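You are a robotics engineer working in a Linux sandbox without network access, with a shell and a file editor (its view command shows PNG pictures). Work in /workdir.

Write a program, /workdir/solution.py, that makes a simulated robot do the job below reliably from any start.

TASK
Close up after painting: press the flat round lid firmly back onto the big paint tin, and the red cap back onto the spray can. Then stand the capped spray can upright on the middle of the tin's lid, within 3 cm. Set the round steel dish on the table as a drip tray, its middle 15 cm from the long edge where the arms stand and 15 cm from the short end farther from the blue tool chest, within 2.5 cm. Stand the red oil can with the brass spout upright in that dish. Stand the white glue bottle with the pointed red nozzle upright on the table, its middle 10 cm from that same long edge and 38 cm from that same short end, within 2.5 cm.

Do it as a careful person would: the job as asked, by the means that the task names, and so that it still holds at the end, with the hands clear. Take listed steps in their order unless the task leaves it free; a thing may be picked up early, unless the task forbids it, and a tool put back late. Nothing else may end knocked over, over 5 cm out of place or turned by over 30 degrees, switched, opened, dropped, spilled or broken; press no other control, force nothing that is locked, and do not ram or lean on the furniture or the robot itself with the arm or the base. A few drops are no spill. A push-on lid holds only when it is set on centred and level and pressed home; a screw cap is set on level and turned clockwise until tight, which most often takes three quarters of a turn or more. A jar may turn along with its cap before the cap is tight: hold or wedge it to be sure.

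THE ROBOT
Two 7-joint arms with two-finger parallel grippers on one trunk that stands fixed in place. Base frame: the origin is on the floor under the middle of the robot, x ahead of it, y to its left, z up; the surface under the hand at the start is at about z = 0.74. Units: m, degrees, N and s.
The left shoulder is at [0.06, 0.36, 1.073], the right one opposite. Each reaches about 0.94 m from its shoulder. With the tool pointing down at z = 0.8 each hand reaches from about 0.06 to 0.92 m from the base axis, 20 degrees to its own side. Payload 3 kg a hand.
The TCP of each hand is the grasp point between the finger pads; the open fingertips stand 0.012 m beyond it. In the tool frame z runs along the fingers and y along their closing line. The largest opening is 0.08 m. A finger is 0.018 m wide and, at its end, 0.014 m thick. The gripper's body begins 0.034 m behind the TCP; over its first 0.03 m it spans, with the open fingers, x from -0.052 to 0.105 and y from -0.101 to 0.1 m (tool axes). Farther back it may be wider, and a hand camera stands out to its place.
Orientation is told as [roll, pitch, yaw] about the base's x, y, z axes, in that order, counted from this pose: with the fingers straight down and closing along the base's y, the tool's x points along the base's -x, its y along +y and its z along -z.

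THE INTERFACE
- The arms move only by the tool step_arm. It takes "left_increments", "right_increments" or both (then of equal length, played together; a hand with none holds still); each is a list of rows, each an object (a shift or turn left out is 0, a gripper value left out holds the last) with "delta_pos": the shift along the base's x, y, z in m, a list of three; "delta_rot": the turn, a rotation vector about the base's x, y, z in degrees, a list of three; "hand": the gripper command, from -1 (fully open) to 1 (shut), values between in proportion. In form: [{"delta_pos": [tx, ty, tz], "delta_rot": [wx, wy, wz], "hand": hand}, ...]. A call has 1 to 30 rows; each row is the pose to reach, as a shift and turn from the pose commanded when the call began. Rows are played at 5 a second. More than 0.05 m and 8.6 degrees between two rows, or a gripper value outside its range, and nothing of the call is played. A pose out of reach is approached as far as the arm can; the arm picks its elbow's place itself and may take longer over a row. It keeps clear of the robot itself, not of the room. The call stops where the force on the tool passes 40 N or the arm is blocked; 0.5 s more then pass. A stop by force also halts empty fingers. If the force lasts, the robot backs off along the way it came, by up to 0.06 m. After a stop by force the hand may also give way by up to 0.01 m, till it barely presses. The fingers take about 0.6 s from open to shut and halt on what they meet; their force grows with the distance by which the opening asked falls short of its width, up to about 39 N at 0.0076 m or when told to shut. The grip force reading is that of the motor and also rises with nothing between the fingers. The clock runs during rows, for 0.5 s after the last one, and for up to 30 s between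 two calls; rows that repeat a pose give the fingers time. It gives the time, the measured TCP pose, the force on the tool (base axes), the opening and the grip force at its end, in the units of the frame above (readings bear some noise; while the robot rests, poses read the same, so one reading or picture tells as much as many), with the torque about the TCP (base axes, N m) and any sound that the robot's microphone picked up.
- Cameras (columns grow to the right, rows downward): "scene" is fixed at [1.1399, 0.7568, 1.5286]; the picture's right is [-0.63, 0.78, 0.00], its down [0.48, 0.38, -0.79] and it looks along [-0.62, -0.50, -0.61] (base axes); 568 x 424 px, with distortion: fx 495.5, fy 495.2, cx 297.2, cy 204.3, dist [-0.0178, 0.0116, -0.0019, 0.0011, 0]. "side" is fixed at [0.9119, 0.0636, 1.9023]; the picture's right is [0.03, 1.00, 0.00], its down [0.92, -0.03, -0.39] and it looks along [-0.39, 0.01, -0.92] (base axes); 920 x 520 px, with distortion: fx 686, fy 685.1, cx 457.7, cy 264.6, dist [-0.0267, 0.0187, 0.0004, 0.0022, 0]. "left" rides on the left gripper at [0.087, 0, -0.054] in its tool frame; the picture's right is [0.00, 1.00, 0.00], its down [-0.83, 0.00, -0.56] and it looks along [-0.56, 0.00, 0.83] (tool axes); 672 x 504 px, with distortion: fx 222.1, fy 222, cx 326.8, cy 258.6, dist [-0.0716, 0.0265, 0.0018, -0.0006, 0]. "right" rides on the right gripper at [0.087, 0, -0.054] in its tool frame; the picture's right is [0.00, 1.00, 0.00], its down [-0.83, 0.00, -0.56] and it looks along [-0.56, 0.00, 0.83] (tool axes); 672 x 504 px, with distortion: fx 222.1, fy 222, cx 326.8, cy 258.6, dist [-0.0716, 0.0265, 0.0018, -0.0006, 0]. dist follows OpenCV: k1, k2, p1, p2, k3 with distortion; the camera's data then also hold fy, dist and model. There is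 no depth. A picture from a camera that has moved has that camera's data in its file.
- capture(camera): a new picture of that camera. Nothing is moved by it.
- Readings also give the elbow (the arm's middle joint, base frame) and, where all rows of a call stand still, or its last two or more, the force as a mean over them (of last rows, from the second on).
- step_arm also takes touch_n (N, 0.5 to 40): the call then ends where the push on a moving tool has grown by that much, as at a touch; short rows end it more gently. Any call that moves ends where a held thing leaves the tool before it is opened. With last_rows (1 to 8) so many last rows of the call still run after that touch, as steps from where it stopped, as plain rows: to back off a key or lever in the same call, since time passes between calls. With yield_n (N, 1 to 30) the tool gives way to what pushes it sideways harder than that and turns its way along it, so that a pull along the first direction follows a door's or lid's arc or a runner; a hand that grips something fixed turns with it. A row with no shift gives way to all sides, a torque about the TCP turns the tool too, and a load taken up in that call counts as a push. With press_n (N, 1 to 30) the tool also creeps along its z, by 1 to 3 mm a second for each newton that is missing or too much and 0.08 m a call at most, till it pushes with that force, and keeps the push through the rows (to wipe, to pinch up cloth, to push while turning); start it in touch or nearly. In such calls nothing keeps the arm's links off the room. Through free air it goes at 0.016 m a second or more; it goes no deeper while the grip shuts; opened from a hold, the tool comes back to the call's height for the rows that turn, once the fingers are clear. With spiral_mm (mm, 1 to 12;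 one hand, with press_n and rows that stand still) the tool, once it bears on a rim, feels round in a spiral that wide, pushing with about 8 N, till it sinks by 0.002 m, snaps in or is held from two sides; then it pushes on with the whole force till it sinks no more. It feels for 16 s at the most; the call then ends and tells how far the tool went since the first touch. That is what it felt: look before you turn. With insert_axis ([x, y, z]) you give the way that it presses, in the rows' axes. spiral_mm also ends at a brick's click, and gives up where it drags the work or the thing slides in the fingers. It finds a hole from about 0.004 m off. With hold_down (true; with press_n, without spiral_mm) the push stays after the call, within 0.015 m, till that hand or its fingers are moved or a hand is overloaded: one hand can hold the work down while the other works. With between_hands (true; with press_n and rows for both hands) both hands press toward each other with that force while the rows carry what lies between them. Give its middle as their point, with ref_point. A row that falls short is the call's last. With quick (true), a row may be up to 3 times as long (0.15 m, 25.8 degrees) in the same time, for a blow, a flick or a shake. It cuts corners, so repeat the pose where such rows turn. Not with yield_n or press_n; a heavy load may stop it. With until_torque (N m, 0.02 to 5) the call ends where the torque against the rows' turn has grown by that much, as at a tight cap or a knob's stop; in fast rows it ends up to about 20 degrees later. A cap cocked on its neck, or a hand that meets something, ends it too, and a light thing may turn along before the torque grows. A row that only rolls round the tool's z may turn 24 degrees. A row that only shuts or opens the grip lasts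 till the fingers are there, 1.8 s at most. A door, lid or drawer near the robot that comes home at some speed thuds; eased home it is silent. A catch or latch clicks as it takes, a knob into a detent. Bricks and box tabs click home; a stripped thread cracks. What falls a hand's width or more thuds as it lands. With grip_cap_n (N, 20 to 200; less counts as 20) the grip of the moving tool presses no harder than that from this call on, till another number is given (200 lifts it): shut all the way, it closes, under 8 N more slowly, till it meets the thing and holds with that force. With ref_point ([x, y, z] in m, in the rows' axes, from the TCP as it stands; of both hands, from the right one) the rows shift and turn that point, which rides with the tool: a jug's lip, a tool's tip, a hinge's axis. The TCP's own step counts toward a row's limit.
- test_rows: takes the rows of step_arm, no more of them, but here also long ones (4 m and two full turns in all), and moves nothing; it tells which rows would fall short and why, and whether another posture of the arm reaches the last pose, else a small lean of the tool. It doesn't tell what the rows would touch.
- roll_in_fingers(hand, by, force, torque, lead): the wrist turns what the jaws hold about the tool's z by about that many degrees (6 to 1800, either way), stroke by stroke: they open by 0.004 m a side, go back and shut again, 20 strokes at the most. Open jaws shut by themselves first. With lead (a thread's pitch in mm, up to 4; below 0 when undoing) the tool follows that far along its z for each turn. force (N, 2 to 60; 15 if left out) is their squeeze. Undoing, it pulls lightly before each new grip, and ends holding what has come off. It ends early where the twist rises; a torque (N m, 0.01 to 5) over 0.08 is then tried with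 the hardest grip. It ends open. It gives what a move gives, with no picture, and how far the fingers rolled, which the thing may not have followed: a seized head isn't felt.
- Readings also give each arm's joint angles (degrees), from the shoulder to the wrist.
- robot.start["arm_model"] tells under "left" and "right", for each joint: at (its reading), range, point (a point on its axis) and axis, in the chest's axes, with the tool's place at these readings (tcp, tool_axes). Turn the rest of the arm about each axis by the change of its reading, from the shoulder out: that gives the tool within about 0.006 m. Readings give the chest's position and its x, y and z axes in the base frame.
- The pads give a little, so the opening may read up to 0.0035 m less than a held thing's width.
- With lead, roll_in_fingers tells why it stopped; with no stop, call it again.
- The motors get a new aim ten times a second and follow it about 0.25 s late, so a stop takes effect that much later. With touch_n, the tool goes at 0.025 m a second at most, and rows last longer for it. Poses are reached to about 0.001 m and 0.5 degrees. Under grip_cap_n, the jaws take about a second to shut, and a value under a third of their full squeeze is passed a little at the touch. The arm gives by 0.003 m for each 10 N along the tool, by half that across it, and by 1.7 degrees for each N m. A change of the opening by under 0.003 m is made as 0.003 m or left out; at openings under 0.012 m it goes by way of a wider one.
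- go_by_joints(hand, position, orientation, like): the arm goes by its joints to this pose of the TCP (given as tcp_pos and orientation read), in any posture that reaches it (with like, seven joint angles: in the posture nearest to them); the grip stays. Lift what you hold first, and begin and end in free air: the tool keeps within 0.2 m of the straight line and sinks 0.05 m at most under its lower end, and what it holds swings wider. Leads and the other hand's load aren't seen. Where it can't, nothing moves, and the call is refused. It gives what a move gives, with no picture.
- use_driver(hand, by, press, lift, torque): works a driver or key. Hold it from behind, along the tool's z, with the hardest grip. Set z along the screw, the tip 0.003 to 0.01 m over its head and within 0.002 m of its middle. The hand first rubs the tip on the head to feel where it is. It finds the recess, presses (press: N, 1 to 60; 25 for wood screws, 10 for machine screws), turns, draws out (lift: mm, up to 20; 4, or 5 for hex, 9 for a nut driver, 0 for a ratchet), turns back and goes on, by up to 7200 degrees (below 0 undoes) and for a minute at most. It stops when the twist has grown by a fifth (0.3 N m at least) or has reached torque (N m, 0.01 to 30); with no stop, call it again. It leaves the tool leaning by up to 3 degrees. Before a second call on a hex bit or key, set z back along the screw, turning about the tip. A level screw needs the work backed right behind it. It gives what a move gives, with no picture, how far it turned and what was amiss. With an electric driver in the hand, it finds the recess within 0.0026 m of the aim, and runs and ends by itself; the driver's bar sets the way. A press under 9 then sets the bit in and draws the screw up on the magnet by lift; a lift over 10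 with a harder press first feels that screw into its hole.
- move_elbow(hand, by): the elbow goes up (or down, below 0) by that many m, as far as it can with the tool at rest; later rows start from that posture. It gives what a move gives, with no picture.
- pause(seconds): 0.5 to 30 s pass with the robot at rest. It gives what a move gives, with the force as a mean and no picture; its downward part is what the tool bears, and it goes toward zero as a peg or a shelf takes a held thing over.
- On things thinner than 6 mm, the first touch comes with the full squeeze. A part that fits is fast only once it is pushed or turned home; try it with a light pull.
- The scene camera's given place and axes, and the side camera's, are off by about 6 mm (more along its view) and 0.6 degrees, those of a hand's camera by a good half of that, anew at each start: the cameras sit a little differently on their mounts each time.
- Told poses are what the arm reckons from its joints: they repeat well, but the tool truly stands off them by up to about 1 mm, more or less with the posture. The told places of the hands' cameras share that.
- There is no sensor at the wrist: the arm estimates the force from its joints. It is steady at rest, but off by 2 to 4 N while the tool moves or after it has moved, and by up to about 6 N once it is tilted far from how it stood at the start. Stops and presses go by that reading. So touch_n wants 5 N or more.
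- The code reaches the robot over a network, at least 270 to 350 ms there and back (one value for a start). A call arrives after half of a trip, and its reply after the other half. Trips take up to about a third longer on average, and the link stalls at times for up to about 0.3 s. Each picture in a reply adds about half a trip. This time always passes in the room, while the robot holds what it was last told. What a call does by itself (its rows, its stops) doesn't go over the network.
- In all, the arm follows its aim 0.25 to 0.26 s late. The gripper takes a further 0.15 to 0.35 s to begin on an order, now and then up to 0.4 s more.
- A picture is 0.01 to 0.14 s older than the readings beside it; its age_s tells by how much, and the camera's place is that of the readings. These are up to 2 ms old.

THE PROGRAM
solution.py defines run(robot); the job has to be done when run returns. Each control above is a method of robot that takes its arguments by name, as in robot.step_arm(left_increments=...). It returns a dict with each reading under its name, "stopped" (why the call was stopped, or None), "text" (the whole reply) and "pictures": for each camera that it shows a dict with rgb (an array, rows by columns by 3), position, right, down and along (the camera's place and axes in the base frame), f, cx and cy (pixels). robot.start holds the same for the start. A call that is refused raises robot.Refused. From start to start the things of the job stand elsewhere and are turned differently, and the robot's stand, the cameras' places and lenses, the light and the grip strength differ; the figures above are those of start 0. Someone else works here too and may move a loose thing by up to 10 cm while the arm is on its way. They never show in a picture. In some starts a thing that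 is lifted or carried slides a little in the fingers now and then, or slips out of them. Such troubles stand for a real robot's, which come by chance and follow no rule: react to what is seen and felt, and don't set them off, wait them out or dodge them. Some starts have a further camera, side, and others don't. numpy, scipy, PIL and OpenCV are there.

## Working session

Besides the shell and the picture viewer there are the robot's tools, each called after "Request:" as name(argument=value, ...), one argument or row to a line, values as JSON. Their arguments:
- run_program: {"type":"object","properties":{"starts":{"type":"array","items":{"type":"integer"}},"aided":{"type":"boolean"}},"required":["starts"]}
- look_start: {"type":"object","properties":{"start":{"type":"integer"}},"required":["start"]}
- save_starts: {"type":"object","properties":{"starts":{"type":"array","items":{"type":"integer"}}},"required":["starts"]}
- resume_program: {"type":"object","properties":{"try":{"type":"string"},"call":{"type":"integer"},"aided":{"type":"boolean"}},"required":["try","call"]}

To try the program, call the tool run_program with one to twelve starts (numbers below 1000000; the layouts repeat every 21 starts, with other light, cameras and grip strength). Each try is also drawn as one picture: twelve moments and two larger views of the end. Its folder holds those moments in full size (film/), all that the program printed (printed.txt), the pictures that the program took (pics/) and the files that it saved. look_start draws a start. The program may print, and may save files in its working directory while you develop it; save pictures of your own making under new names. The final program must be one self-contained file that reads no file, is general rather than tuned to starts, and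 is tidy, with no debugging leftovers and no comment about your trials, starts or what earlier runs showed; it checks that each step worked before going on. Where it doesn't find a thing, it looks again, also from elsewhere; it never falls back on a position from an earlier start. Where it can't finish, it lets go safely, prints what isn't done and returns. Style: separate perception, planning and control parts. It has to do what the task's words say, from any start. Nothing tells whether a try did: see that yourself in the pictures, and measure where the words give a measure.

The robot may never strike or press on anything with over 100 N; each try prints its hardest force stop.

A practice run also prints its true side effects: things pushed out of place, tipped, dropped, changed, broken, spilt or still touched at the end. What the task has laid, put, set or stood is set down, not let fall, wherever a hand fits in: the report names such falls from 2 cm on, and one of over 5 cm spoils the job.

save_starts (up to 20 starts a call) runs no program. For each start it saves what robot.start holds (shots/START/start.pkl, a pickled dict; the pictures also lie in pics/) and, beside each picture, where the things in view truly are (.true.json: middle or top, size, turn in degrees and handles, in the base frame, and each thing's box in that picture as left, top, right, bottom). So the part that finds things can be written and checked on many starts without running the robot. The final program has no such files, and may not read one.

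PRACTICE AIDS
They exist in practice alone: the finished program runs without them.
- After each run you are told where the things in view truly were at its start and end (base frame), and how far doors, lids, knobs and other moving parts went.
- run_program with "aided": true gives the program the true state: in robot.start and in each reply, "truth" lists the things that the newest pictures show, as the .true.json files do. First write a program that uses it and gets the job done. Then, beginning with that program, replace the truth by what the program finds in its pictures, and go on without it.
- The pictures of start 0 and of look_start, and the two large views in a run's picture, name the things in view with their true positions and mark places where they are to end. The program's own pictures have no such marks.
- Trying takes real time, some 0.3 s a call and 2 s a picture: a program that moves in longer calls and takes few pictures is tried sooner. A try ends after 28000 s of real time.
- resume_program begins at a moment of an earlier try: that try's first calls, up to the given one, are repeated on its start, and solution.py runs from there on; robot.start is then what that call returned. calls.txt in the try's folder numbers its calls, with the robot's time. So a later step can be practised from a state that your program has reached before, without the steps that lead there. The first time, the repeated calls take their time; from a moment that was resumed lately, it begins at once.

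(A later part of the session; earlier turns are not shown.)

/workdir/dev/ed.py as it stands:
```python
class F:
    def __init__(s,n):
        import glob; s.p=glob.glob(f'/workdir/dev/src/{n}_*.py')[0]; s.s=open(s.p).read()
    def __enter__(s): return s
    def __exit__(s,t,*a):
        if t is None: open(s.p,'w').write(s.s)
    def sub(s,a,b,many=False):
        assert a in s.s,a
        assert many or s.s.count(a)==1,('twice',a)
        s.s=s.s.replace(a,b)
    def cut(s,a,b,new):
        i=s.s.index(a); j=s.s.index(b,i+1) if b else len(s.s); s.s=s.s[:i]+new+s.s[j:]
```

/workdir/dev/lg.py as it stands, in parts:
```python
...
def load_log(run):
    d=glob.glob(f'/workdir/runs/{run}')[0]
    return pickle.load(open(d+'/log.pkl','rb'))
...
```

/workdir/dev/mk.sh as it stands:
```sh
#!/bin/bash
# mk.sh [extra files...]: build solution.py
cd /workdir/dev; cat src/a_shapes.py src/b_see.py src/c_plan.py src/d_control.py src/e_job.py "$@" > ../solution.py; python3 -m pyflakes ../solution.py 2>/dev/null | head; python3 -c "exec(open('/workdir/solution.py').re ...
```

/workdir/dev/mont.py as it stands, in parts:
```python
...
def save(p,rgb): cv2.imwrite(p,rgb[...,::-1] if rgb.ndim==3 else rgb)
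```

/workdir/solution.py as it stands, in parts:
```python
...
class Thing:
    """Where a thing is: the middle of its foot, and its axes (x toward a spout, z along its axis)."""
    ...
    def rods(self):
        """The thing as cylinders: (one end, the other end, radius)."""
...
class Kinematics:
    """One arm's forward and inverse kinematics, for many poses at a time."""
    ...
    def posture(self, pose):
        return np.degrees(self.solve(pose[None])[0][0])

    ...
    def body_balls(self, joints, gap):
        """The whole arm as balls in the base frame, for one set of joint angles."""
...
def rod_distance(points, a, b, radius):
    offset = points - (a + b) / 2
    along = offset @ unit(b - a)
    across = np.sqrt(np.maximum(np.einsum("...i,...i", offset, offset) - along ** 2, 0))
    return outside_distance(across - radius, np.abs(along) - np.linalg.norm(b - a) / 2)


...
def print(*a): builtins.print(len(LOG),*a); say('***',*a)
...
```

```bash
cd /workdir/dev; cat src/a_shapes.py src/d_control.py; cat spy.py resumed.py; cat lg.py
```

```text
"""Close up after painting.

The file has five parts: the shapes of the things, perception, planning, control, and the job
that ties them together. Lengths are in metres and angles in degrees, in the robot's base frame.

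A tool pose is six numbers: x, y, z, a lean (rotation vector about x and y) away from pointing
straight down, and a yaw that follows the lean. A thing that is carried with a constant lean
therefore stays upright.
"""
import contextlib
import functools
import itertools
from dataclasses import dataclass, field, replace

import cv2
import numpy as np
from scipy import ndimage
from scipy.optimize import least_squares
from scipy.spatial.transform import Rotation

# ======================================================================================
# Shapes
# ======================================================================================

TABLE_Z = 0.74
UP = np.array([0.0, 0.0, 1.0])
TOOL_DOWN = np.diag([-1.0, 1.0, -1.0])
HANDS = ("left", "right")
FINGERTIP = 0.012
FULL_GAP = 0.08

TIN_RADIUS, TIN_HEIGHT = 0.074, 0.157
LID_RADIUS, LID_HEIGHT = 0.0735, 0.0035
CAP_RADIUS, CAP_HEIGHT = 0.033, 0.051
CAN_RADIUS, CAN_SHOULDER = 0.033, 0.148
DISH_RADIUS, DISH_HEIGHT, DISH_FLOOR = 0.075, 0.042, 0.014

# Each thing as a stack of drums on its axis: (radius, from height, to height).
DRUMS = {
    "tin": [(TIN_RADIUS, 0.0, TIN_HEIGHT)],
    "lid": [(LID_RADIUS, 0.0, LID_HEIGHT)],
    "closed tin": [(TIN_RADIUS, 0.0, TIN_HEIGHT + LID_HEIGHT)],
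    "cap": [(CAP_RADIUS, 0.0, CAP_HEIGHT)],
    "can": [(CAN_RADIUS, 0.0, 0.155), (0.017, 0.155, 0.179)],
    "capped can": [(CAN_RADIUS, 0.0, CAN_SHOULDER + CAP_HEIGHT)],
    "dish": [(DISH_RADIUS, 0.0, DISH_HEIGHT)],
    "oil": [(0.039, 0.0, 0.075), (0.03, 0.075, 0.09), (0.02, 0.09, 0.113)],
    "glue": [(0.033, 0.0, 0.11), (0.024, 0.11, 0.125), (0.0145, 0.125, 0.15), (0.006, 0.15, 0.175)],
}
# The oil can's thin parts, as (distance toward the spout's tip, height).
SPOUT = np.array([(0, 0.13), (0.006, 0.143), (0.019, 0.159), (0.04, 0.174), (0.075, 0.183), (0.115, 0.182)])
HANDLE = np.array([(-0.019, 0.104), (-0.055, 0.1), (-0.063, 0.088), (-0.063, 0.028), (-0.039, 0.016)])
LEVER = np.array([(0, 0.122), (-0.03, 0.128), (-0.062, 0.115)])
# What the task puts on what: the support, the height of the seat on it, and the seat's radius.
SEATS = {
    "lid": ("tin", TIN_HEIGHT - 0.001, 0.07),
    "cap": ("can", CAN_SHOULDER, 0.01),
    "capped can": ("closed tin", TIN_HEIGHT + LID_HEIGHT, 0.07),
    "oil": ("dish", DISH_FLOOR, 0.03),
}


class Trouble(Exception):
    """A step did not go as planned; the message says what was seen or felt."""


def unit(vector):
    return vector / np.maximum(np.linalg.norm(vector, axis=-1, keepdims=True), 1e-12)


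def heading(degrees):
    """The level unit vector at this angle from the base's x."""
    angle = np.radians(degrees)
    return np.stack([np.cos(angle), np.sin(angle), np.zeros_like(angle)], axis=-1)


def bearing(vector):
    return np.degrees(np.arctan2(vector[..., 1], vector[..., 0]))


def level_distance(a, b):
    return np.linalg.norm(a[..., :2] - b[..., :2], axis=-1)


def turned(rotation_vector):
    return Rotation.from_rotvec(rotation_vector, degrees=True).as_matrix()


def all_round(step):
    """Turns about z, step degrees apart, all the way round."""
    return turned(np.outer(np.arange(0, 360, step), UP))


def tool_axes(pose):
    """The tool's axes, as columns, for one pose or for rows of poses."""
    angles = np.asarray(pose, float)[..., 3:]
    return turned(angles * UP) @ turned(angles * (1 - UP)) @ TOOL_DOWN


def pose_of(position, axes, near_yaw):
    """The inverse of tool_axes; of the yaws a full turn apart, the one nearest to near_yaw."""
    turn = Rotation.from_matrix(axes @ TOOL_DOWN)
    _, _, z, w = turn.as_quat()
    yaw = near_yaw + (2 * np.degrees(np.arctan2(z, w)) - near_yaw + 180) % 360 - 180
    lean = (Rotation.from_euler("z", -yaw, degrees=True) * turn).as_rotvec(degrees=True)
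    return np.r_[position, lean[:2], yaw]


def shifted(pose, shift):
    return pose + np.r_[shift, 0.0, 0.0, 0.0]


def swung(pose, pivot, rotation_vector):
    turn = turned(rotation_vector)
    return pose_of(pivot + turn @ (pose[:3] - pivot), turn @ tool_axes(pose), pose[5])


def at_height(place, z):
    place = np.array(place, float)
    place[..., 2] = z
    return place


def radius_of(name):
    return DRUMS[name][0][0]


@dataclass(frozen=True, eq=False)
class Thing:
    """Where a thing is: the middle of its foot, and its axes (x toward a spout, z along its axis)."""
    name: str
    foot: np.ndarray
    axes: np.ndarray = field(default_factory=lambda: np.eye(3))

    @property
    def axis(self):
        return self.axes[:, 2]

    @property
    def tilt(self):
        return float(np.degrees(np.arccos(np.clip(self.axes[2, 2], -1, 1))))

    @property
    def righting(self):
        """The rotation vector that stands the thing upright."""
        return unit(np.cross(self.axis, UP)) * self.tilt

    def point(self, ahead, height):
        return self.foot + np.multiply.outer(ahead, self.axes[:, 0]) + np.multiply.outer(height, self.axis)

    def rods(self):
        """The thing as cylinders: (one end, the other end, radius)."""
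        rods = [(self.point(0, low), self.point(0, high), radius) for radius, low, high in DRUMS[self.name]]
        if self.name == "oil":
            for line, radius in ((SPOUT, 0.005), (HANDLE, 0.007), (LEVER, 0.007)):
                ends = self.point(*line.T)
                rods += [(a, b, radius) for a, b in zip(ends, ends[1:])]
        return rods

    def relative_to(self, pose):
        """The thing in the frame of a tool at this pose."""
        axes = tool_axes(pose)
        return Thing(self.name, (self.foot - pose[:3]) @ axes, axes.T @ self.axes)

    def carried_to(self, pose):
        """The inverse of relative_to."""
        axes = tool_axes(pose)
        return Thing(self.name, pose[:3] + axes @ self.foot, axes @ self.axes)


@dataclass(frozen=True, eq=False)
class Table:
    """The corner that the task measures from, and the ways in from the long edge and the short end."""
    corner: np.ndarray
    inward: np.ndarray
    along: np.ndarray

    def place(self, from_edge, from_end):
        return self.corner + np.multiply.outer(from_edge, self.inward) + np.multiply.outer(from_end, self.along)

    def measure(self, points):
        return (points - self.corner) @ self.inward, (points - self.corner) @ self.along


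# ======================================================================================
# Control
# ======================================================================================

MAX_ROWS = 30
BRISK, STEADY, GENTLE, CREEP = 0.045, 0.028, 0.012, 0.002  # metres a row
TOUCH_N = 6.0
ARM_GIVE = np.array([0.0002, 0.0002, 0.0004])  # metres a newton


class Slipped(Trouble):
    """What the hand held has left it."""


class Hindered(Trouble):
    """A hand was stopped in what should be free air."""


class FellShort(Hindered):
    """The arm could not follow its path any farther."""


class Link:
    """The line to the robot: keeps the latest readings, and what was heard."""

    def __init__(self, robot):
        self.robot = robot
        self.readings = robot.start
        self.sounds = []

    def call(self, control, **arguments):
        try:
            reply = getattr(self.robot, control)(**arguments)
        except self.robot.Refused as refusal:
            raise Trouble(f"{control} was refused: {refusal}") from refusal
        if "left_tcp_pos" in reply:
            self.readings = reply
        self.sounds += [line for line in reply["text"].splitlines() if line.startswith("heard")]
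        return reply

    def heard(self, sound):
        return sum(sound in line for line in self.sounds)

    def picture(self, camera):
        return self.call("capture", camera=camera)["pictures"][camera]


def eased_shares(length, pace):
    """Shares of a path for successive rows: none longer than pace, and shorter ones at both ends."""
    for count in itertools.count(1):
        rank = np.arange(1, count + 1)
        steps = np.minimum(pace, 0.011 * np.minimum(rank, rank[::-1]) - 0.004)
        if steps.sum() >= length:
            return np.cumsum(steps) / steps.sum()


class Arm:
    """Moves one hand, and keeps track of its commanded pose and of what it holds."""

    def __init__(self, link, hand):
        self.link, self.hand = link, hand
        self.load = None
        self.aim = np.zeros(6)
        self.aim = self.pose

    def reading(self, name):
        return np.array(self.link.readings[f"{self.hand}_{name}"])

    @property
    def gap(self):
        return float(self.reading("finger_gap"))

    @property
    def pose(self):
        """The measured pose, with its yaw counted on from the commanded one."""
        turn = Rotation.from_euler("xyz", self.reading("orientation"), degrees=True).as_matrix()
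        return pose_of(self.reading("tcp_pos"), turn @ TOOL_DOWN, self.aim[5])

    def rows(self, poses, gap=None):
        turns = Rotation.from_matrix(tool_axes(poses) @ tool_axes(self.aim).T).as_rotvec(degrees=True)
        grip = {} if gap is None else {"hand": float(np.clip(1 - 2 * gap / FULL_GAP, -1, 1))}
        return [{"delta_pos": (pose - self.aim)[:3].tolist(), "delta_rot": turn.tolist(), **grip}
                for pose, turn in zip(poses, turns)]

    def settle(self, poses, reply, yielded=False):
        """Note where a call has left the commanded pose."""
        self.aim = poses[len(poses) // 2]
        miss = np.abs(self.pose - poses[-1])
        astray = reply["stopped"] or yielded or miss[:3].max() > 0.004 or miss[3:].max() > 2
        self.aim = self.pose if astray else poses[-1]

    def play(self, poses, gap=None, **options):
        """One call. Returns why it was stopped, or None."""
        reply = self.link.call("step_arm", **{f"{self.hand}_increments": self.rows(poses, gap)}, **options)
        self.settle(poses, reply, "press_n" in options)
        if self.load and "held thing left" in (reply["stopped"] or ""):
            raise Slipped(f"the {self.load.name} left the {self.hand} hand")
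        if self.load and self.link.heard("pop"):
            raise Trouble("a cap was heard to pop off")
        return reply["stopped"]

    def follow(self, waypoints, pace, gap=None, **options):
        """Go along the waypoints in as few calls as will do. Returns why it was stopped, or None."""
        path = np.vstack([self.aim, waypoints])
        length = path_length(path)[-1]
        turn = np.abs(np.diff(path[:, 3:], axis=0)).sum()
        calls = 1
        while len(eased_shares(length / calls, pace)) > MAX_ROWS or min(turn, length / calls / SWEEP) >= 170:
            calls += 1
        for call in range(calls):
            poses = spread(path, (call + eased_shares(length / calls, pace)) / calls)
            stopped = self.play(poses, gap, **options)
            if stopped:
                return stopped
            self.check_arrival(poses[-1], 0.03)
        return None

    def check_arrival(self, goal, tolerance):
        if pose_distance(self.aim, goal) > tolerance:
            raise FellShort(f"the {self.hand} hand fell short of {np.round(goal[:3], 2)}")

    def move(self, waypoints, pace=None, gap=None):
        """Go through free air; being stopped or falling short is trouble."""
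        path = np.vstack([self.aim, waypoints])
        stopped = self.follow(waypoints, pace or (GENTLE if self.load else BRISK), gap)
        if not stopped and pose_distance(self.aim, path[-1]) > 0.003:
            stopped = self.follow(path[-1], GENTLE)
        if stopped:
            self.back_off(path)
            raise Hindered(stopped)
        self.check_arrival(path[-1], 0.015)

    def back_off(self, path):
        """Go some way back along the path on which the hand was stopped."""
        trail = spread(path, np.linspace(0, 1, 200))
        trail = trail[np.argmin([pose_distance(pose, self.aim) for pose in trail])::-1]
        self.follow(trail[path_length(trail) < 0.08], GENTLE)

    def shift(self, by, pace=None, gap=None):
        self.move(shifted(self.aim, by), pace, gap)

    def feel(self, goal, pace=CREEP, force=TOUCH_N):
        """Go toward goal until something is touched. Returns whether something was."""
        return bool(self.follow(goal, pace, touch_n=force))

    def set_gap(self, gap):
        self.play(np.array([self.aim]), gap)

    def release(self, gap):
        self.load = None
        self.set_gap(gap)

    def bear_down(self, force, seconds):
        """From a touch, push straight down with this force."""
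        self.play(np.tile(self.aim, (round(seconds * 5), 1)), press_n=force, insert_axis=[0, 0, -1])

    def rub(self, force, slide, pace=CREEP):
        """From a touch, sink until the push is about this force, and slide on at that height."""
        pressed = shifted(self.aim, -max(0.0, force - self.reading("ft_force")[2]) * ARM_GIVE * UP)
        self.follow([pressed, shifted(pressed, slide)], pace)

    def press_home(self, forces):
        """From a touch, push straight down with each force in turn until a snap is heard; then ease off."""
        rest, total, snaps = self.reading("ft_force") * (1 - UP), np.zeros(3), self.link.heard("snap")
        for force in forces:
            step = (self.reading("ft_force") - rest - force * UP) * ARM_GIVE
            shares = np.r_[eased_shares(np.linalg.norm(step), CREEP), 1.0]
            rows = [{"delta_pos": (share * step).tolist()} for share in shares]
            stopped = self.link.call("step_arm", **{f"{self.hand}_increments": rows})["stopped"]
            total = np.zeros(3) if stopped else total + step
            if stopped:
                self.aim = self.pose
            if stopped or self.link.heard("snap") > snaps:
                break
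        self.aim = shifted(self.aim, total)

    def take_posture(self, pose, joints):
        """Go by the joints to this pose, with the joints as near to these as may be."""
        orientation = Rotation.from_matrix(tool_axes(pose) @ TOOL_DOWN).as_euler("xyz", degrees=True)
        self.settle([pose], self.link.call("go_by_joints", hand=self.hand, position=pose[:3].tolist(),
                                           orientation=orientation.tolist(), like=joints.tolist()))


def move_together(link, goals):
    """Move several empty hands at once, each straight to its pose."""
    paths = {arm: np.array([arm.aim, goal]) for arm, goal in goals.items()}
    shares = eased_shares(max(path_length(path)[-1] for path in paths.values()), BRISK)
    for part in np.array_split(shares, -(-len(shares) // 20)):
        poses = {arm: spread(path, part) for arm, path in paths.items()}
        reply = link.call("step_arm", **{f"{arm.hand}_increments": arm.rows(poses[arm]) for arm in poses})
        for arm in poses:
            arm.settle(poses[arm], reply)
        if reply["stopped"]:
            raise Hindered(reply["stopped"])




# ---------------- development harness (not part of the final program)
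import pickle, time, traceback, sys, builtins
NAMES={'paint tin':'tin','spray can':'can','steel parts dish':'dish','oil can':'oil','glue bottle':'glue'}
OUT=open('say.txt','w'); LOG=[]; TRUE={}
def true_things(reply):
    out={}
    for t in reply.get('truth') or []:
        n=NAMES.get(t['name'])
        if t['name']=='lid': n='lid' if t['size'][0]>0.09 else 'cap'
        if t['name']=='table front strip': n='strip'
        if n: out[n]=t
    return out
def where():
    f=sys._getframe(2); names=[]
    while f:
        if isinstance(f.f_locals.get('self'),Job) and f.f_code.co_name not in('do','attempt','take_step','<listcomp>','look','watch','w'): names.append(f.f_code.co_name)
        f=f.f_back
    return '/'.join(names[::-1])
def say(*a): builtins.print(f"[{len(LOG)} {JOB.link.readings['clock']}]",*a,file=OUT,flush=True)
def print(*a): builtins.print(len(LOG),*a); say('***',*a)
class Spy:
    def __init__(s,robot):
        s.r=robot; s.start=dict(robot.start); s.Refused=robot.Refused; TRUE.update(true_things(robot.start))
        if NO_SIDE(robot): s.start['pictures']={k:v for k,v in s.start['pictures'].items() if k!='side'}
    def __getattr__(s,name):
        def f(**kw):
            rep=getattr(s.r,name)(**kw)
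            new=true_things(rep); TRUE.update(new)
            LOG.append(dict(n=len(LOG)+1,name=name,tag=where(),kw=kw,rep={k:v for k,v in rep.items() if k not in('pictures','truth')},truth=dict(TRUE),fresh=list(new),
                pics={k:{a:b for a,b in v.items() if a!='rgb'} for k,v in rep.get('pictures',{}).items()},
                belief={n:(t.foot,t.axes) for n,t in JOB.world.things.items()},lost={n:t.foot for n,t in JOB.world.lost.items()},aim={h:a.aim for h,a in JOB.arms.items()},
                load={h:(a.load.name,a.load.foot,a.load.axes) for h,a in JOB.arms.items() if a.load}))
            h=[l for l in rep['text'].splitlines() if l.startswith('heard')]
            if h or name in('move_elbow','go_by_joints'): say('   ',name,where(),h,*([rep[kw['hand']+'_joint angles'],'from',JOB.link.readings[kw['hand']+'_joint angles']] if 'hand' in kw else []))
            return rep
        return f
def NO_SIDE(robot): return False
_adopt=World.adopt
def adopt(self,options,*a,**k):
    name=options[0][0].name; old=self.things.get(name); r=_adopt(self,options,*a,**k); t=self.things.get(name)
    say(where(),name,r,[round(float(o[1]),2) for o in options],*([t.foot,f'tilt {t.tilt:.0f}'] if t else []),*([ 'd',np.round(1000*(t.foot-old.foot),1)] if old else []))
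    return r
World.adopt=adopt
_refresh=World.refresh
def refresh(self,views,focus,held=None):
    say(where(),'SIGHT',{n:tuple(round(float(x),2) for x in self.rate(views,self.things[n])) for n in focus if n in self.things and n!=held})
    return _refresh(self,views,focus,held)
World.refresh=refresh
_init=Job.__init__
def init(self,robot):
    global JOB; JOB=self; _init(self,robot)
Job.__init__=init
_do=Job.do
def do(self):
    try: _do(self)
    except Exception:
        print(traceback.format_exc()); raise
Job.do=do
_run=run
def run(robot):
    np.set_printoptions(precision=4,suppress=True,linewidth=200)
    try: _run(Spy(robot))
    except Exception: print(traceback.format_exc())
    finally:
        w=JOB.world; say('end')
        pickle.dump(dict(log=LOG,start={k:v for k,v in robot.start.items() if k!='pictures'},cams={k:(c.whites,c.offset) for k,c in JOB.cameras.items()},
            table=w.table and (w.table.corner,w.table.inward,w.table.along),clutter=None if w.clutter is None else w.clutter.astype(np.float16),belief={n:(t.foot,t.axes) for n,t in w.things.items()}),open('log.pkl','wb'))

_survey=Job.survey; _disc=World.discover
World.discover=lambda self,*a: _disc(self,*a) or True
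def survey(self):
    for a in self.arms.values():
        if a.aim[2]<1.05: a.move(at_height(a.aim,1.06))
    _survey(self); w=self.world
    for n in('lid','tin'): w.things.pop(n,None); w.lost.pop(n,None)
    w.believe(Thing('closed tin',at_height(np.array(TRUE['tin']['centre']),0.74)))
    if 'cap' in w.things: w.lose('cap')
    else: w.lost['cap']=Thing('cap',np.array([0.5,0.3,0.74]))
Job.survey=survey
STEPS={k:STEPS[k] for k in ('cap',)}
import pickle,sys,glob,numpy as np
def load_log(run):
    d=glob.glob(f'/workdir/runs/{run}')[0]
    return pickle.load(open(d+'/log.pkl','rb'))
if __name__=='__main__':
    L=load_log(sys.argv[1])['log']; a,b=int(sys.argv[2]),int(sys.argv[3]); h=sys.argv[4] if len(sys.argv)>4 else 'left'; nm=sys.argv[5] if len(sys.argv)>5 else 'lid'
    for e in L:
        if a<=e['n']<=b:
            r=e['rep']; kw=' '.join(f"{k[:5]}={len(v) if 'incr' in k else v}" for k,v in e['kw'].items() if k not in('insert_axis','position','orientation','like'))
            t=e['truth'].get(nm,{})
            if e['name']=='capture': continue
            print(e['n'],kw,r.get(h+'_tcp_pos'),r.get(h+'_ft_force'),r.get(h+'_finger_gap'),(r['stopped'] or '')[:30],*[l for l in r['text'].splitlines() if l.startswith('heard')],*([t.get('centre'),t.get('tilt'),'*' if nm in e['fresh'] else ''] if t else []))
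```

```bash
cd /workdir/dev; ./mk.sh; awk 'length>120' ../solution.py; ls ../runs | tail -30; python3 lg.py 051_start126 0 70 left oil
```

```text
1988 ../solution.py
047_start1002
047_start1005
047_start1011
047_start1017
047_start1025
047_start1034
047_start1040
047_start1043
047_start1083
047_start1085
047_start1088
047_start1094
048_start1002
048_start107
048_start1083
048_start1088
049_start118
049_start119
049_start120
049_start121
049_start122
049_start123
049_start124
049_start125
049_start126
049_start127
049_start128
049_start129
050_start126
051_start126
1 left_=16 right=16 [0.4597, 0.2494, 1.0901] [1.3, 1.6, -0.8] 0.0801  [0.584, -0.021, 0.833] 0 *
4 left_=12 right=12 [0.6806, 0.2396, 1.0891] [2.5, 0.8, 0.8] 0.0801  [0.584, -0.021, 0.833] 0 *
7 left_=13 right=13 [0.6605, 0.4603, 1.0895] [1.9, 1.1, -0.3] 0.0801  [0.584, -0.021, 0.833] 0 *
10 left_=11 right=11 [0.5203, 0.4797, 1.06] [-0.9, 0.6, 1.5] 0.0801  [0.584, -0.021, 0.833] 0 *
13 left_=18 right=18 [0.5197, 0.6195, 1.1396] [0.5, 0.0, -0.1] 0.0801  [0.584, -0.021, 0.833] 0 *
16 left_=15 right=15 [0.4303, 0.7594, 1.1396] [0.7, 2.0, -0.7] 0.0801  [0.584, -0.021, 0.833] 0 *
22 left_=14 [0.5409, 0.4471, 0.854] [0.0, 0.2, -0.3] 0.0801  [0.584, -0.021, 0.833] 0 *
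25 left_=5 [0.5409, 0.4499, 0.8154] [1.2, -1.0, 1.3] 0.0801  [0.584, -0.021, 0.833] 0 *
28 left_=9 touch=6.0 [0.5405, 0.4502, 0.7753] [0.2, 0.4, 2.2] 0.0801  [0.584, -0.021, 0.833] 0 *
29 left_=1 [0.5404, 0.4502, 0.775] [0.3, 0.5, 2.2] 0.064  [0.584, -0.021, 0.833] 0 *
30 left_=26 [0.5315, 0.4029, 1.0147] [-1.0, -0.2, -0.2] 0.064  [0.584, -0.021, 0.833] 0 *
31 left_=26 [0.4827, 0.1574, 1.0153] [-2.4, 1.7, -0.6] 0.064  [0.584, -0.021, 0.833] 0 *
32 left_=26 [0.4396, -0.0651, 0.9878] [-2.6, 1.1, -0.6] 0.064  [0.584, -0.021, 0.833] 0 *
35 left_=3 [0.4383, -0.0677, 0.9876] [-1.9, 3.1, -0.1] 0.064  [0.584, -0.021, 0.833] 0 *
36 left_=29 touch=6.0 [0.4385, -0.067, 0.9384] [-1.4, 1.5, -0.3] 0.064 stopped in row 19 (left hand): [0.586, -0.02, 0.833] 0 *
37 left_=5 [0.4366, -0.0673, 0.9873] [-2.2, 2.9, -2.1] 0.064  [0.586, -0.02, 0.833] 0 *
38 left_=1 [0.4367, -0.0673, 0.9873] [-2.3, 2.9, -2.1] 0.064  [0.586, -0.02, 0.833] 0 *
41 left_=1 [0.4368, -0.0672, 0.9873] [-2.1, 2.9, -2.1] 0.064  [0.586, -0.02, 0.833] 0 *
42 left_=29 touch=6.0 [0.4369, -0.0677, 0.9382] [-1.1, 2.5, -2.3] 0.064 stopped in row 19 (left hand): [0.59, -0.02, 0.833] 0 *
43 left_=5 [0.4378, -0.0674, 0.9885] [-0.6, 1.3, -2.0] 0.064  [0.59, -0.02, 0.833] 0 *
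44 left_=1 [0.4378, -0.0675, 0.9884] [-0.5, 1.5, -1.9] 0.064  [0.59, -0.02, 0.833] 0 *
47 left_=1 [0.4378, -0.0674, 0.9884] [-0.4, 1.5, -2.0] 0.064  [0.59, -0.02, 0.833] 0 *
48 left_=29 touch=6.0 [0.4384, -0.0677, 0.9179] [-1.3, 1.0, -2.3] 0.064 stopped in row 27 (left hand): heard: snap [0.596, -0.021, 0.833] 0 *
49 left_=8 press=22 [0.4384, -0.0674, 0.9177] [-1.9, 3.6, 20.7] 0.064  [0.597, -0.021, 0.833] 0 *
50 left_=1 [0.4387, -0.0673, 0.9177] [-1.2, 0.5, -2.7] 0.0801  [0.597, -0.021, 0.833] 0 *
51 left_=6 [0.4378, -0.0671, 0.9884] [-1.7, 1.7, 1.1] 0.0801  [0.597, -0.021, 0.833] 0 *
52 left_=2 [0.4389, -0.0671, 0.9978] [-1.4, 2.8, -1.4] 0.0801  [0.597, -0.021, 0.833] 0 *
53 left_=23 [0.43, 0.7601, 1.1394] [0.3, 1.4, 1.0] 0.0801  [0.597, -0.021, 0.833] 0 *
```

```bash
cd /workdir/dev; cat > /tmp/chk.py <<'E'
import sys; sys.path.insert(0,'/workdir/dev')
exec(open('/workdir/solution.py').read())
from lg import load_log
np.set_printoptions(precision=4,suppress=True,linewidth=200)
D=load_log('051_start126'); L=D['log']
e=L[35]
print(e['belief'].keys(), e['lost'])
print(e['truth']['oil']); 
if 'oil' in e['belief']: print(e['belief']['oil'])
r=e['rep']; print(r['left_tcp_pos'],r['left_orientation'],r['left_joint angles'],r['left_elbow'], e['aim'])
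print(r['stopped'])
K=Kinematics(D['start'],'left')
if 'oil' in e['belief']:
    oil=Thing('oil',*e['belief']['oil'])
    B=K.body_balls(np.radians(r['left_joint angles']),0.064)
    d=np.array([rod_distance(B[:,:3],*rod)-B[:,3] for rod in oil.rods()])
    print(d.min(0)); 
    pose=np.r_[r['left_tcp_pos'],e['aim']['left'][3:]]
    print(K.posture(pose))
    B=K.body_balls(np.radians(K.posture(pose)),0.064)
    d=np.array([rod_distance(B[:,:3],*rod)-B[:,3] for rod in oil.rods()])
    print(d.min(0))
E
python3 /tmp/chk.py; ls ../runs/051_start126 ../runs/051_start126/film ../runs/051_start126/pics
```

```text
dict_keys(['oil', 'can', 'glue', 'closed tin', 'dish', 'cap']) {}
{'name': 'oil can', 'centre': [0.586, -0.02, 0.833], 'size': [0.186, 0.078, 0.186], 'yaw': -124.0, 'tilt': 0, 'foot_top_z': [0.74, 0.926], 'handles': [[0.534, -0.095, 0.8]]}
(array([ 0.5682, -0.0454,  0.74  ]), array([[ 0.5432, -0.8396,  0.    ],
       [ 0.8396,  0.5432,  0.    ],
       [-0.    , -0.    ,  1.    ]]))
[0.4385, -0.067, 0.9384] [-11.1, -87.7, -119.0] [37.7, 34.6, -12.2, 111.4, 82.2, 100.8, -146.7] [0.2649, 0.2239, 1.2871] {'left': array([   0.4377,   -0.067 ,    0.9878,   -1.978 ,  -88.7931, -129.0938]), 'right': array([ 0.43, -0.76,  1.14,  0.  ,  0.  , 45.  ])}
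stopped in row 19 (left hand): the force on the tool changed by as much as was asked; the commanded pose now lies on the row's line, as far along as the tool got
[0.1312 0.1094 0.0884 0.0687 0.0511 0.0372 0.0294 0.1797 0.1637 0.1482 0.1333 0.1192 0.1055 0.0931 0.0824 0.0741 0.0689 0.0673 0.1708 0.1552 0.1403 0.1241 0.1083 0.0932 0.0791 0.0667 0.0567 0.0502
 0.0482 0.1568 0.0314 0.0955 0.0324 0.0538 0.0333 0.0262 0.0222 0.0269 0.092  0.085  0.0747 0.1472 0.1439 0.1412 0.0942 0.2829 0.3407 0.3989 0.4667 0.0957 0.1599 0.215  0.4617 0.4771 0.5037 0.5399
 0.5842 0.5842 0.5563 0.5389 0.5362]
[ -19.0089   50.0822   52.3898  113.7462   51.4851   70.0778 -135.0454]
[0.1311 0.1092 0.0881 0.0683 0.0505 0.0364 0.0284 0.1796 0.1636 0.148  0.133  0.1189 0.105  0.0923 0.0814 0.0728 0.0673 0.0655 0.1712 0.1556 0.1405 0.1242 0.1083 0.093  0.0788 0.0661 0.0558 0.0489
 0.0466 0.1566 0.0295 0.0943 0.0335 0.054  0.0324 0.025  0.0204 0.0249 0.0919 0.0847 0.0741 0.1478 0.1443 0.1415 0.0958 0.2858 0.3428 0.4015 0.4698 0.1027 0.1669 0.2209 0.4648 0.4799 0.5062 0.5421
 0.5842 0.5842 0.5563 0.5389 0.5362]
../runs/051_start126:
calls.txt
film
film.png
log.pkl
pics
printed.txt
say.txt
solution.py

../runs/051_start126/film:
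00_304s.png
01_305s.png
02_332s.png
03_361s.png
04_362s.png
05_371s.png
06_374s.png
07_398s.png
08_409s.png
09_419s.png
10_442s.png
11_442s.png

../runs/051_start126/pics:
164_scene.json
164_scene.png
166_left.json
166_left.png
167_right.json
167_right.png
169_left.json
169_left.png
170_right.json
170_right.png
172_left.json
172_left.png
173_right.json
173_right.png
176_left.json
176_left.png
177_right.json
177_right.png
179_left.json
179_left.png
180_right.json
180_right.png
182_scene.json
182_scene.png
183_right.json
183_right.png
185_scene.json
185_scene.png
186_left.json
186_left.png
187_scene.json
187_scene.png
189_left.json
189_left.png
190_scene.json
190_scene.png
192_left.json
192_left.png
193_scene.json
193_scene.png
200_left.json
200_left.png
201_scene.json
201_scene.png
206_left.json
206_left.png
207_scene.json
207_scene.png
212_left.json
212_left.png
213_scene.json
213_scene.png
221_left.json
221_left.png
222_right.json
222_right.png
224_scene.json
224_scene.png
```

```bash
cd /workdir/runs/051_start126; grep -n "" calls.txt | sed -n '168,185p' | cut -c1-150; python3 -c "
from PIL import Image
a=[Image.open('film/'+n).convert('RGB') for n in ('07_398s.png','08_409s.png')]
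print(a[0].size)
b=Image.open('pics/201_scene.png').convert('RGB'); c=Image.open('pics/200_left.png').convert('RGB')
W=Image.new('RGB',(1400,1050))
W.paste(a[0].resize((700,525)),(0,0)); W.paste(a[1].resize((700,525)),(700,0)); W.paste(b.resize((700,525)),(0,525)); W.paste(c.resize((700,525)),(700,525)); W.save('/tmp/v.png')"
```

```text
168:168 397.7 s capture
169:169 398.2 s capture
170:170 400.3 s step_arm
171:171 405.0 s step_arm
172:172 406.8 s step_arm
173:173 408.0 s step_arm
174:174 408.3 s capture
175:175 408.8 s capture
176:176 410.5 s step_arm
177:177 415.1 s step_arm
178:178 416.9 s step_arm
179:179 418.1 s step_arm
180:180 418.4 s capture
181:181 418.9 s capture
182:182 421.2 s step_arm
183:183 427.3 s step_arm
184:184 429.8 s step_arm
185:185 431.6 s step_arm
(640, 400)
```

View /tmp/v.png

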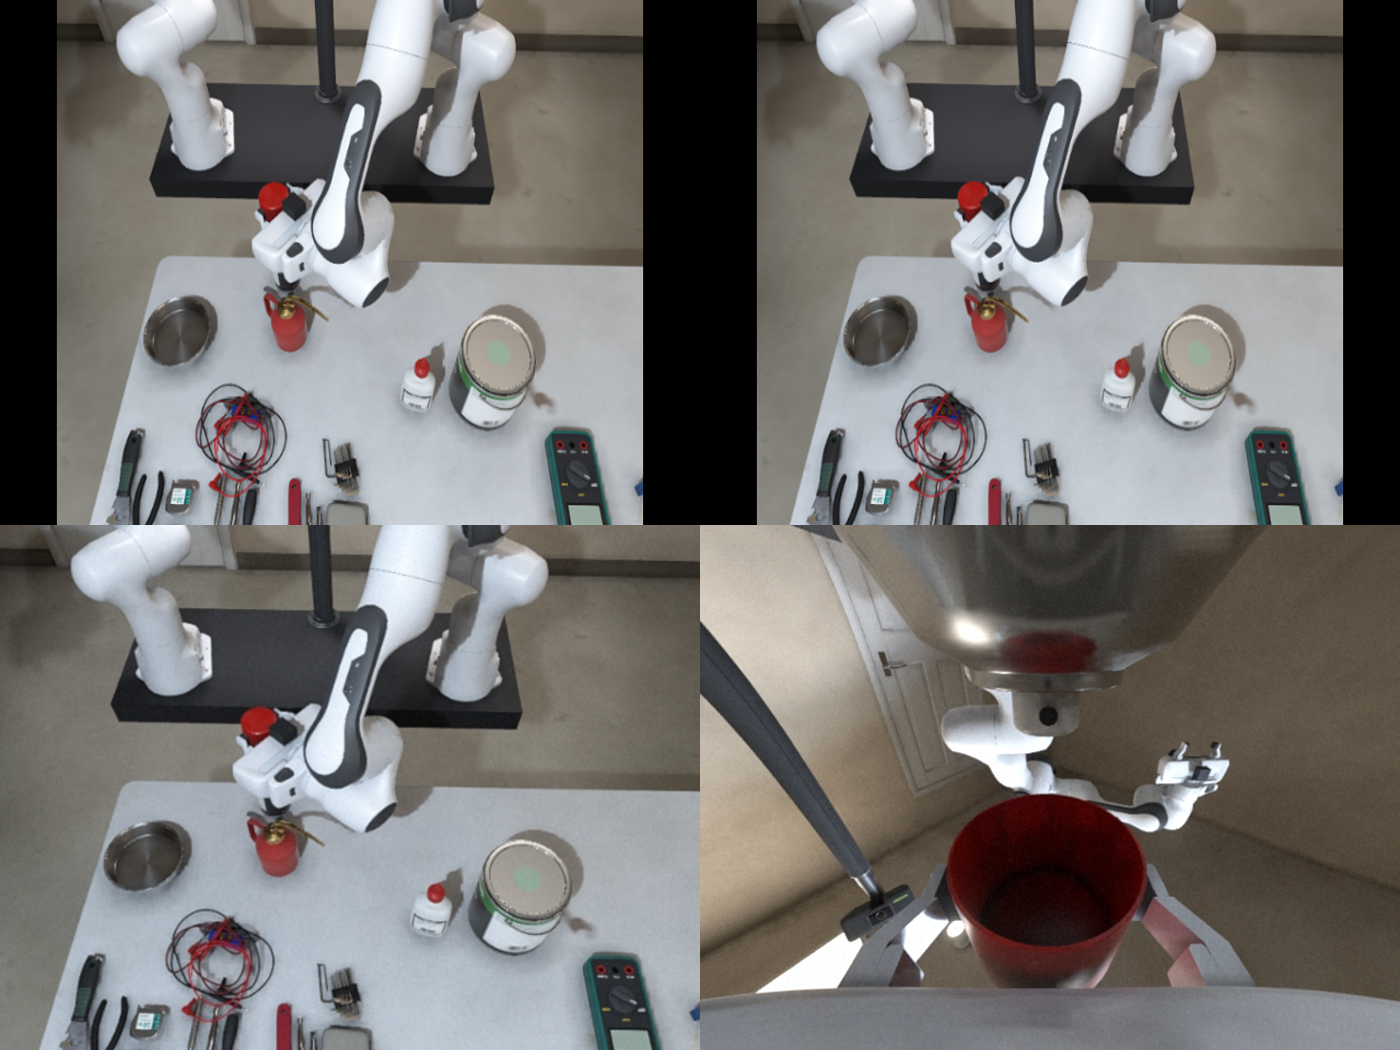

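```bash
cd /workdir/dev; cat > /tmp/ov.py <<'E'
import sys,json; sys.path.insert(0,'/workdir/dev')
exec(open('/workdir/solution.py').read())
from lg import load_log
from PIL import Image
np.set_printoptions(precision=4,suppress=True,linewidth=200)
D=load_log('051_start126'); L=D['log']
import glob
caps=[e for e in L if e['name']=='capture' and e['kw']['camera']=='scene']
files=sorted(glob.glob('/workdir/runs/051_start126/pics/*_scene.png'))
print([e['n'] for e in caps],files)
K=Kinematics(D['start'],'left')
out=[]
for e,f in ((caps[-4],'/workdir/runs/051_start126/pics/201_scene.png'),(caps[-5],'/workdir/runs/051_start126/pics/193_scene.png')):
    p=e['pics']['scene']; r=e['rep']
    im=cv2.resize(np.array(Image.open(f).convert('RGB')),None,fx=4,fy=4,interpolation=cv2.INTER_CUBIC); raw=im.copy()
    B=K.body_balls(np.radians(r['left_joint angles']),r['left_finger_gap'])
    def pr(P):
        d=P-np.array(p['position']); z=d@np.array(p['along'])
        return (4*(p['cx']+p['f']*(d@np.array(p['right']))/z)+1.5, 4*(p['cy']+p['f']*(d@np.array(p['down']))/z)+1.5, z)
    for b in B:
        u,v,z=pr(b[:3]); cv2.circle(im,(int(u),int(v)),int(4*p['f']*b[3]/z),(0,200,0),1)
    u,v,_=pr(B[34,:3]); u,v=int(u),int(v)
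    out.append(np.hstack([raw[v-300:v+300,u-350:u+350],im[v-300:v+300,u-350:u+350]]))
Image.fromarray(np.vstack(out)).save('/tmp/v.png')
E
python3 /tmp/ov.py
```

```text
[17, 19, 21, 24, 27, 34, 40, 46, 56] ['/workdir/runs/051_start126/pics/164_scene.png', '/workdir/runs/051_start126/pics/182_scene.png', '/workdir/runs/051_start126/pics/185_scene.png', '/workdir/runs/051_start126/pics/187_scene.png', '/workdir/runs/051_start126/pics/190_scene.png', '/workdir/runs/051_start126/pics/193_scene.png', '/workdir/runs/051_start126/pics/201_scene.png', '/workdir/runs/051_start126/pics/207_scene.png', '/workdir/runs/051_start126/pics/213_scene.png', '/workdir/runs/051_start126/pics/224_scene.png']Traceback (most recent call last):
  File "/tmp/ov.py", line 16, in <module>
    B=K.body_balls(np.radians(r['left_joint angles']),r['left_finger_gap'])
                              ~^^^^^^^^^^^^^^^^^^^^^
KeyError: 'left_joint angles'
```

View /tmp/v.png

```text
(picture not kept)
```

```bash
cd /workdir/dev; sed -i "s/r=e\['rep'\]$/r=[x for x in L[:e['n']] if 'left_joint angles' in x['rep']][-1]['rep']/" /tmp/ov.py; python3 /tmp/ov.py >/dev/null
```

```text
(no output)
```

View /tmp/v.png

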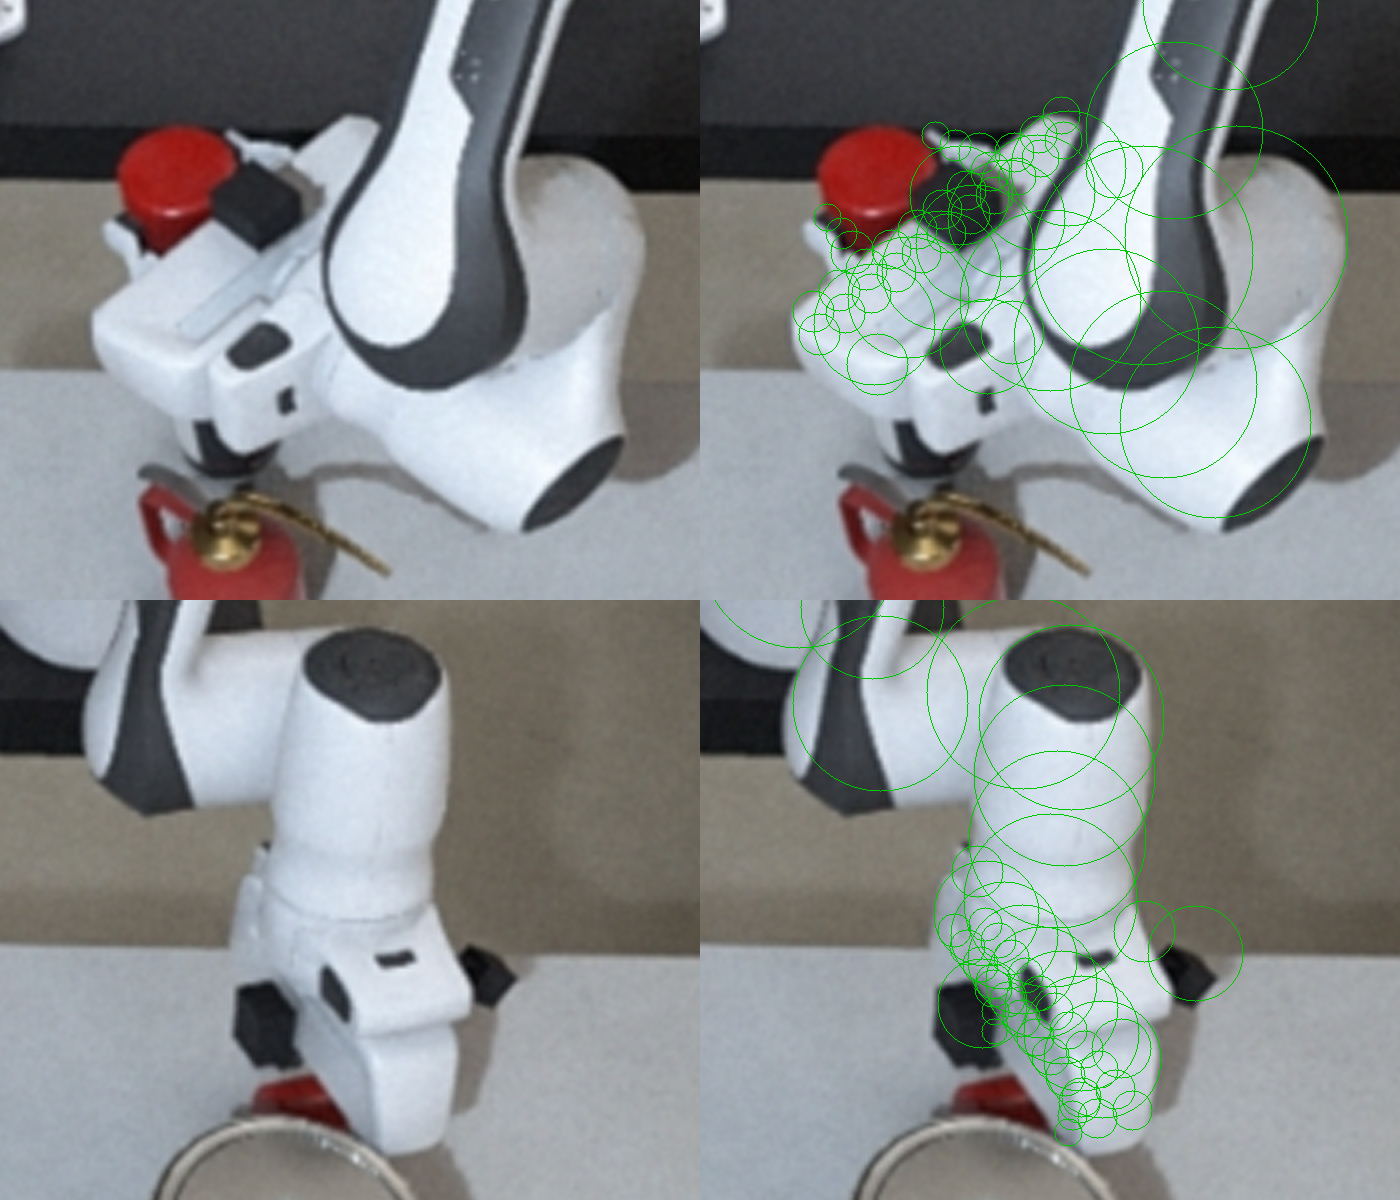

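```bash
cd /workdir/dev; python3 - <<'E'
from ed import F
with F('c') as f:
    f.sub("""    + [(0, 0, z, 0.048) for z in""","""    + [(x, 0.068, -0.128, 0.021) for x in (-0.012, 0.012)]
    + [(0, 0, z, 0.048) for z in""")
E
./mk.sh; python3 /tmp/chk.py | sed -n '8,10p'; sed -i 's/B\[34,:3\]/B[36,:3]/' /tmp/ov.py; python3 /tmp/ov.py >/dev/null
```

```text
1989 ../solution.py
[ 0.1312  0.1094  0.0884  0.0687  0.0511  0.0372  0.0294  0.1797  0.1637  0.1482  0.1333  0.1192  0.1055  0.0931  0.0824  0.0741  0.0689  0.0673  0.1708  0.1552  0.1403  0.1241  0.1083  0.0932
  0.0791  0.0667  0.0567  0.0502  0.0482  0.1568  0.0314  0.0955  0.0324  0.0538  0.0181 -0.0025  0.0333  0.0262  0.0222  0.0269  0.092   0.085   0.0747  0.1472  0.1439  0.1412  0.0942  0.2829
  0.3407  0.3989  0.4667  0.0957  0.1599  0.215   0.4617  0.4771  0.5037  0.5399  0.5842  0.5842  0.5563  0.5389  0.5362]
```

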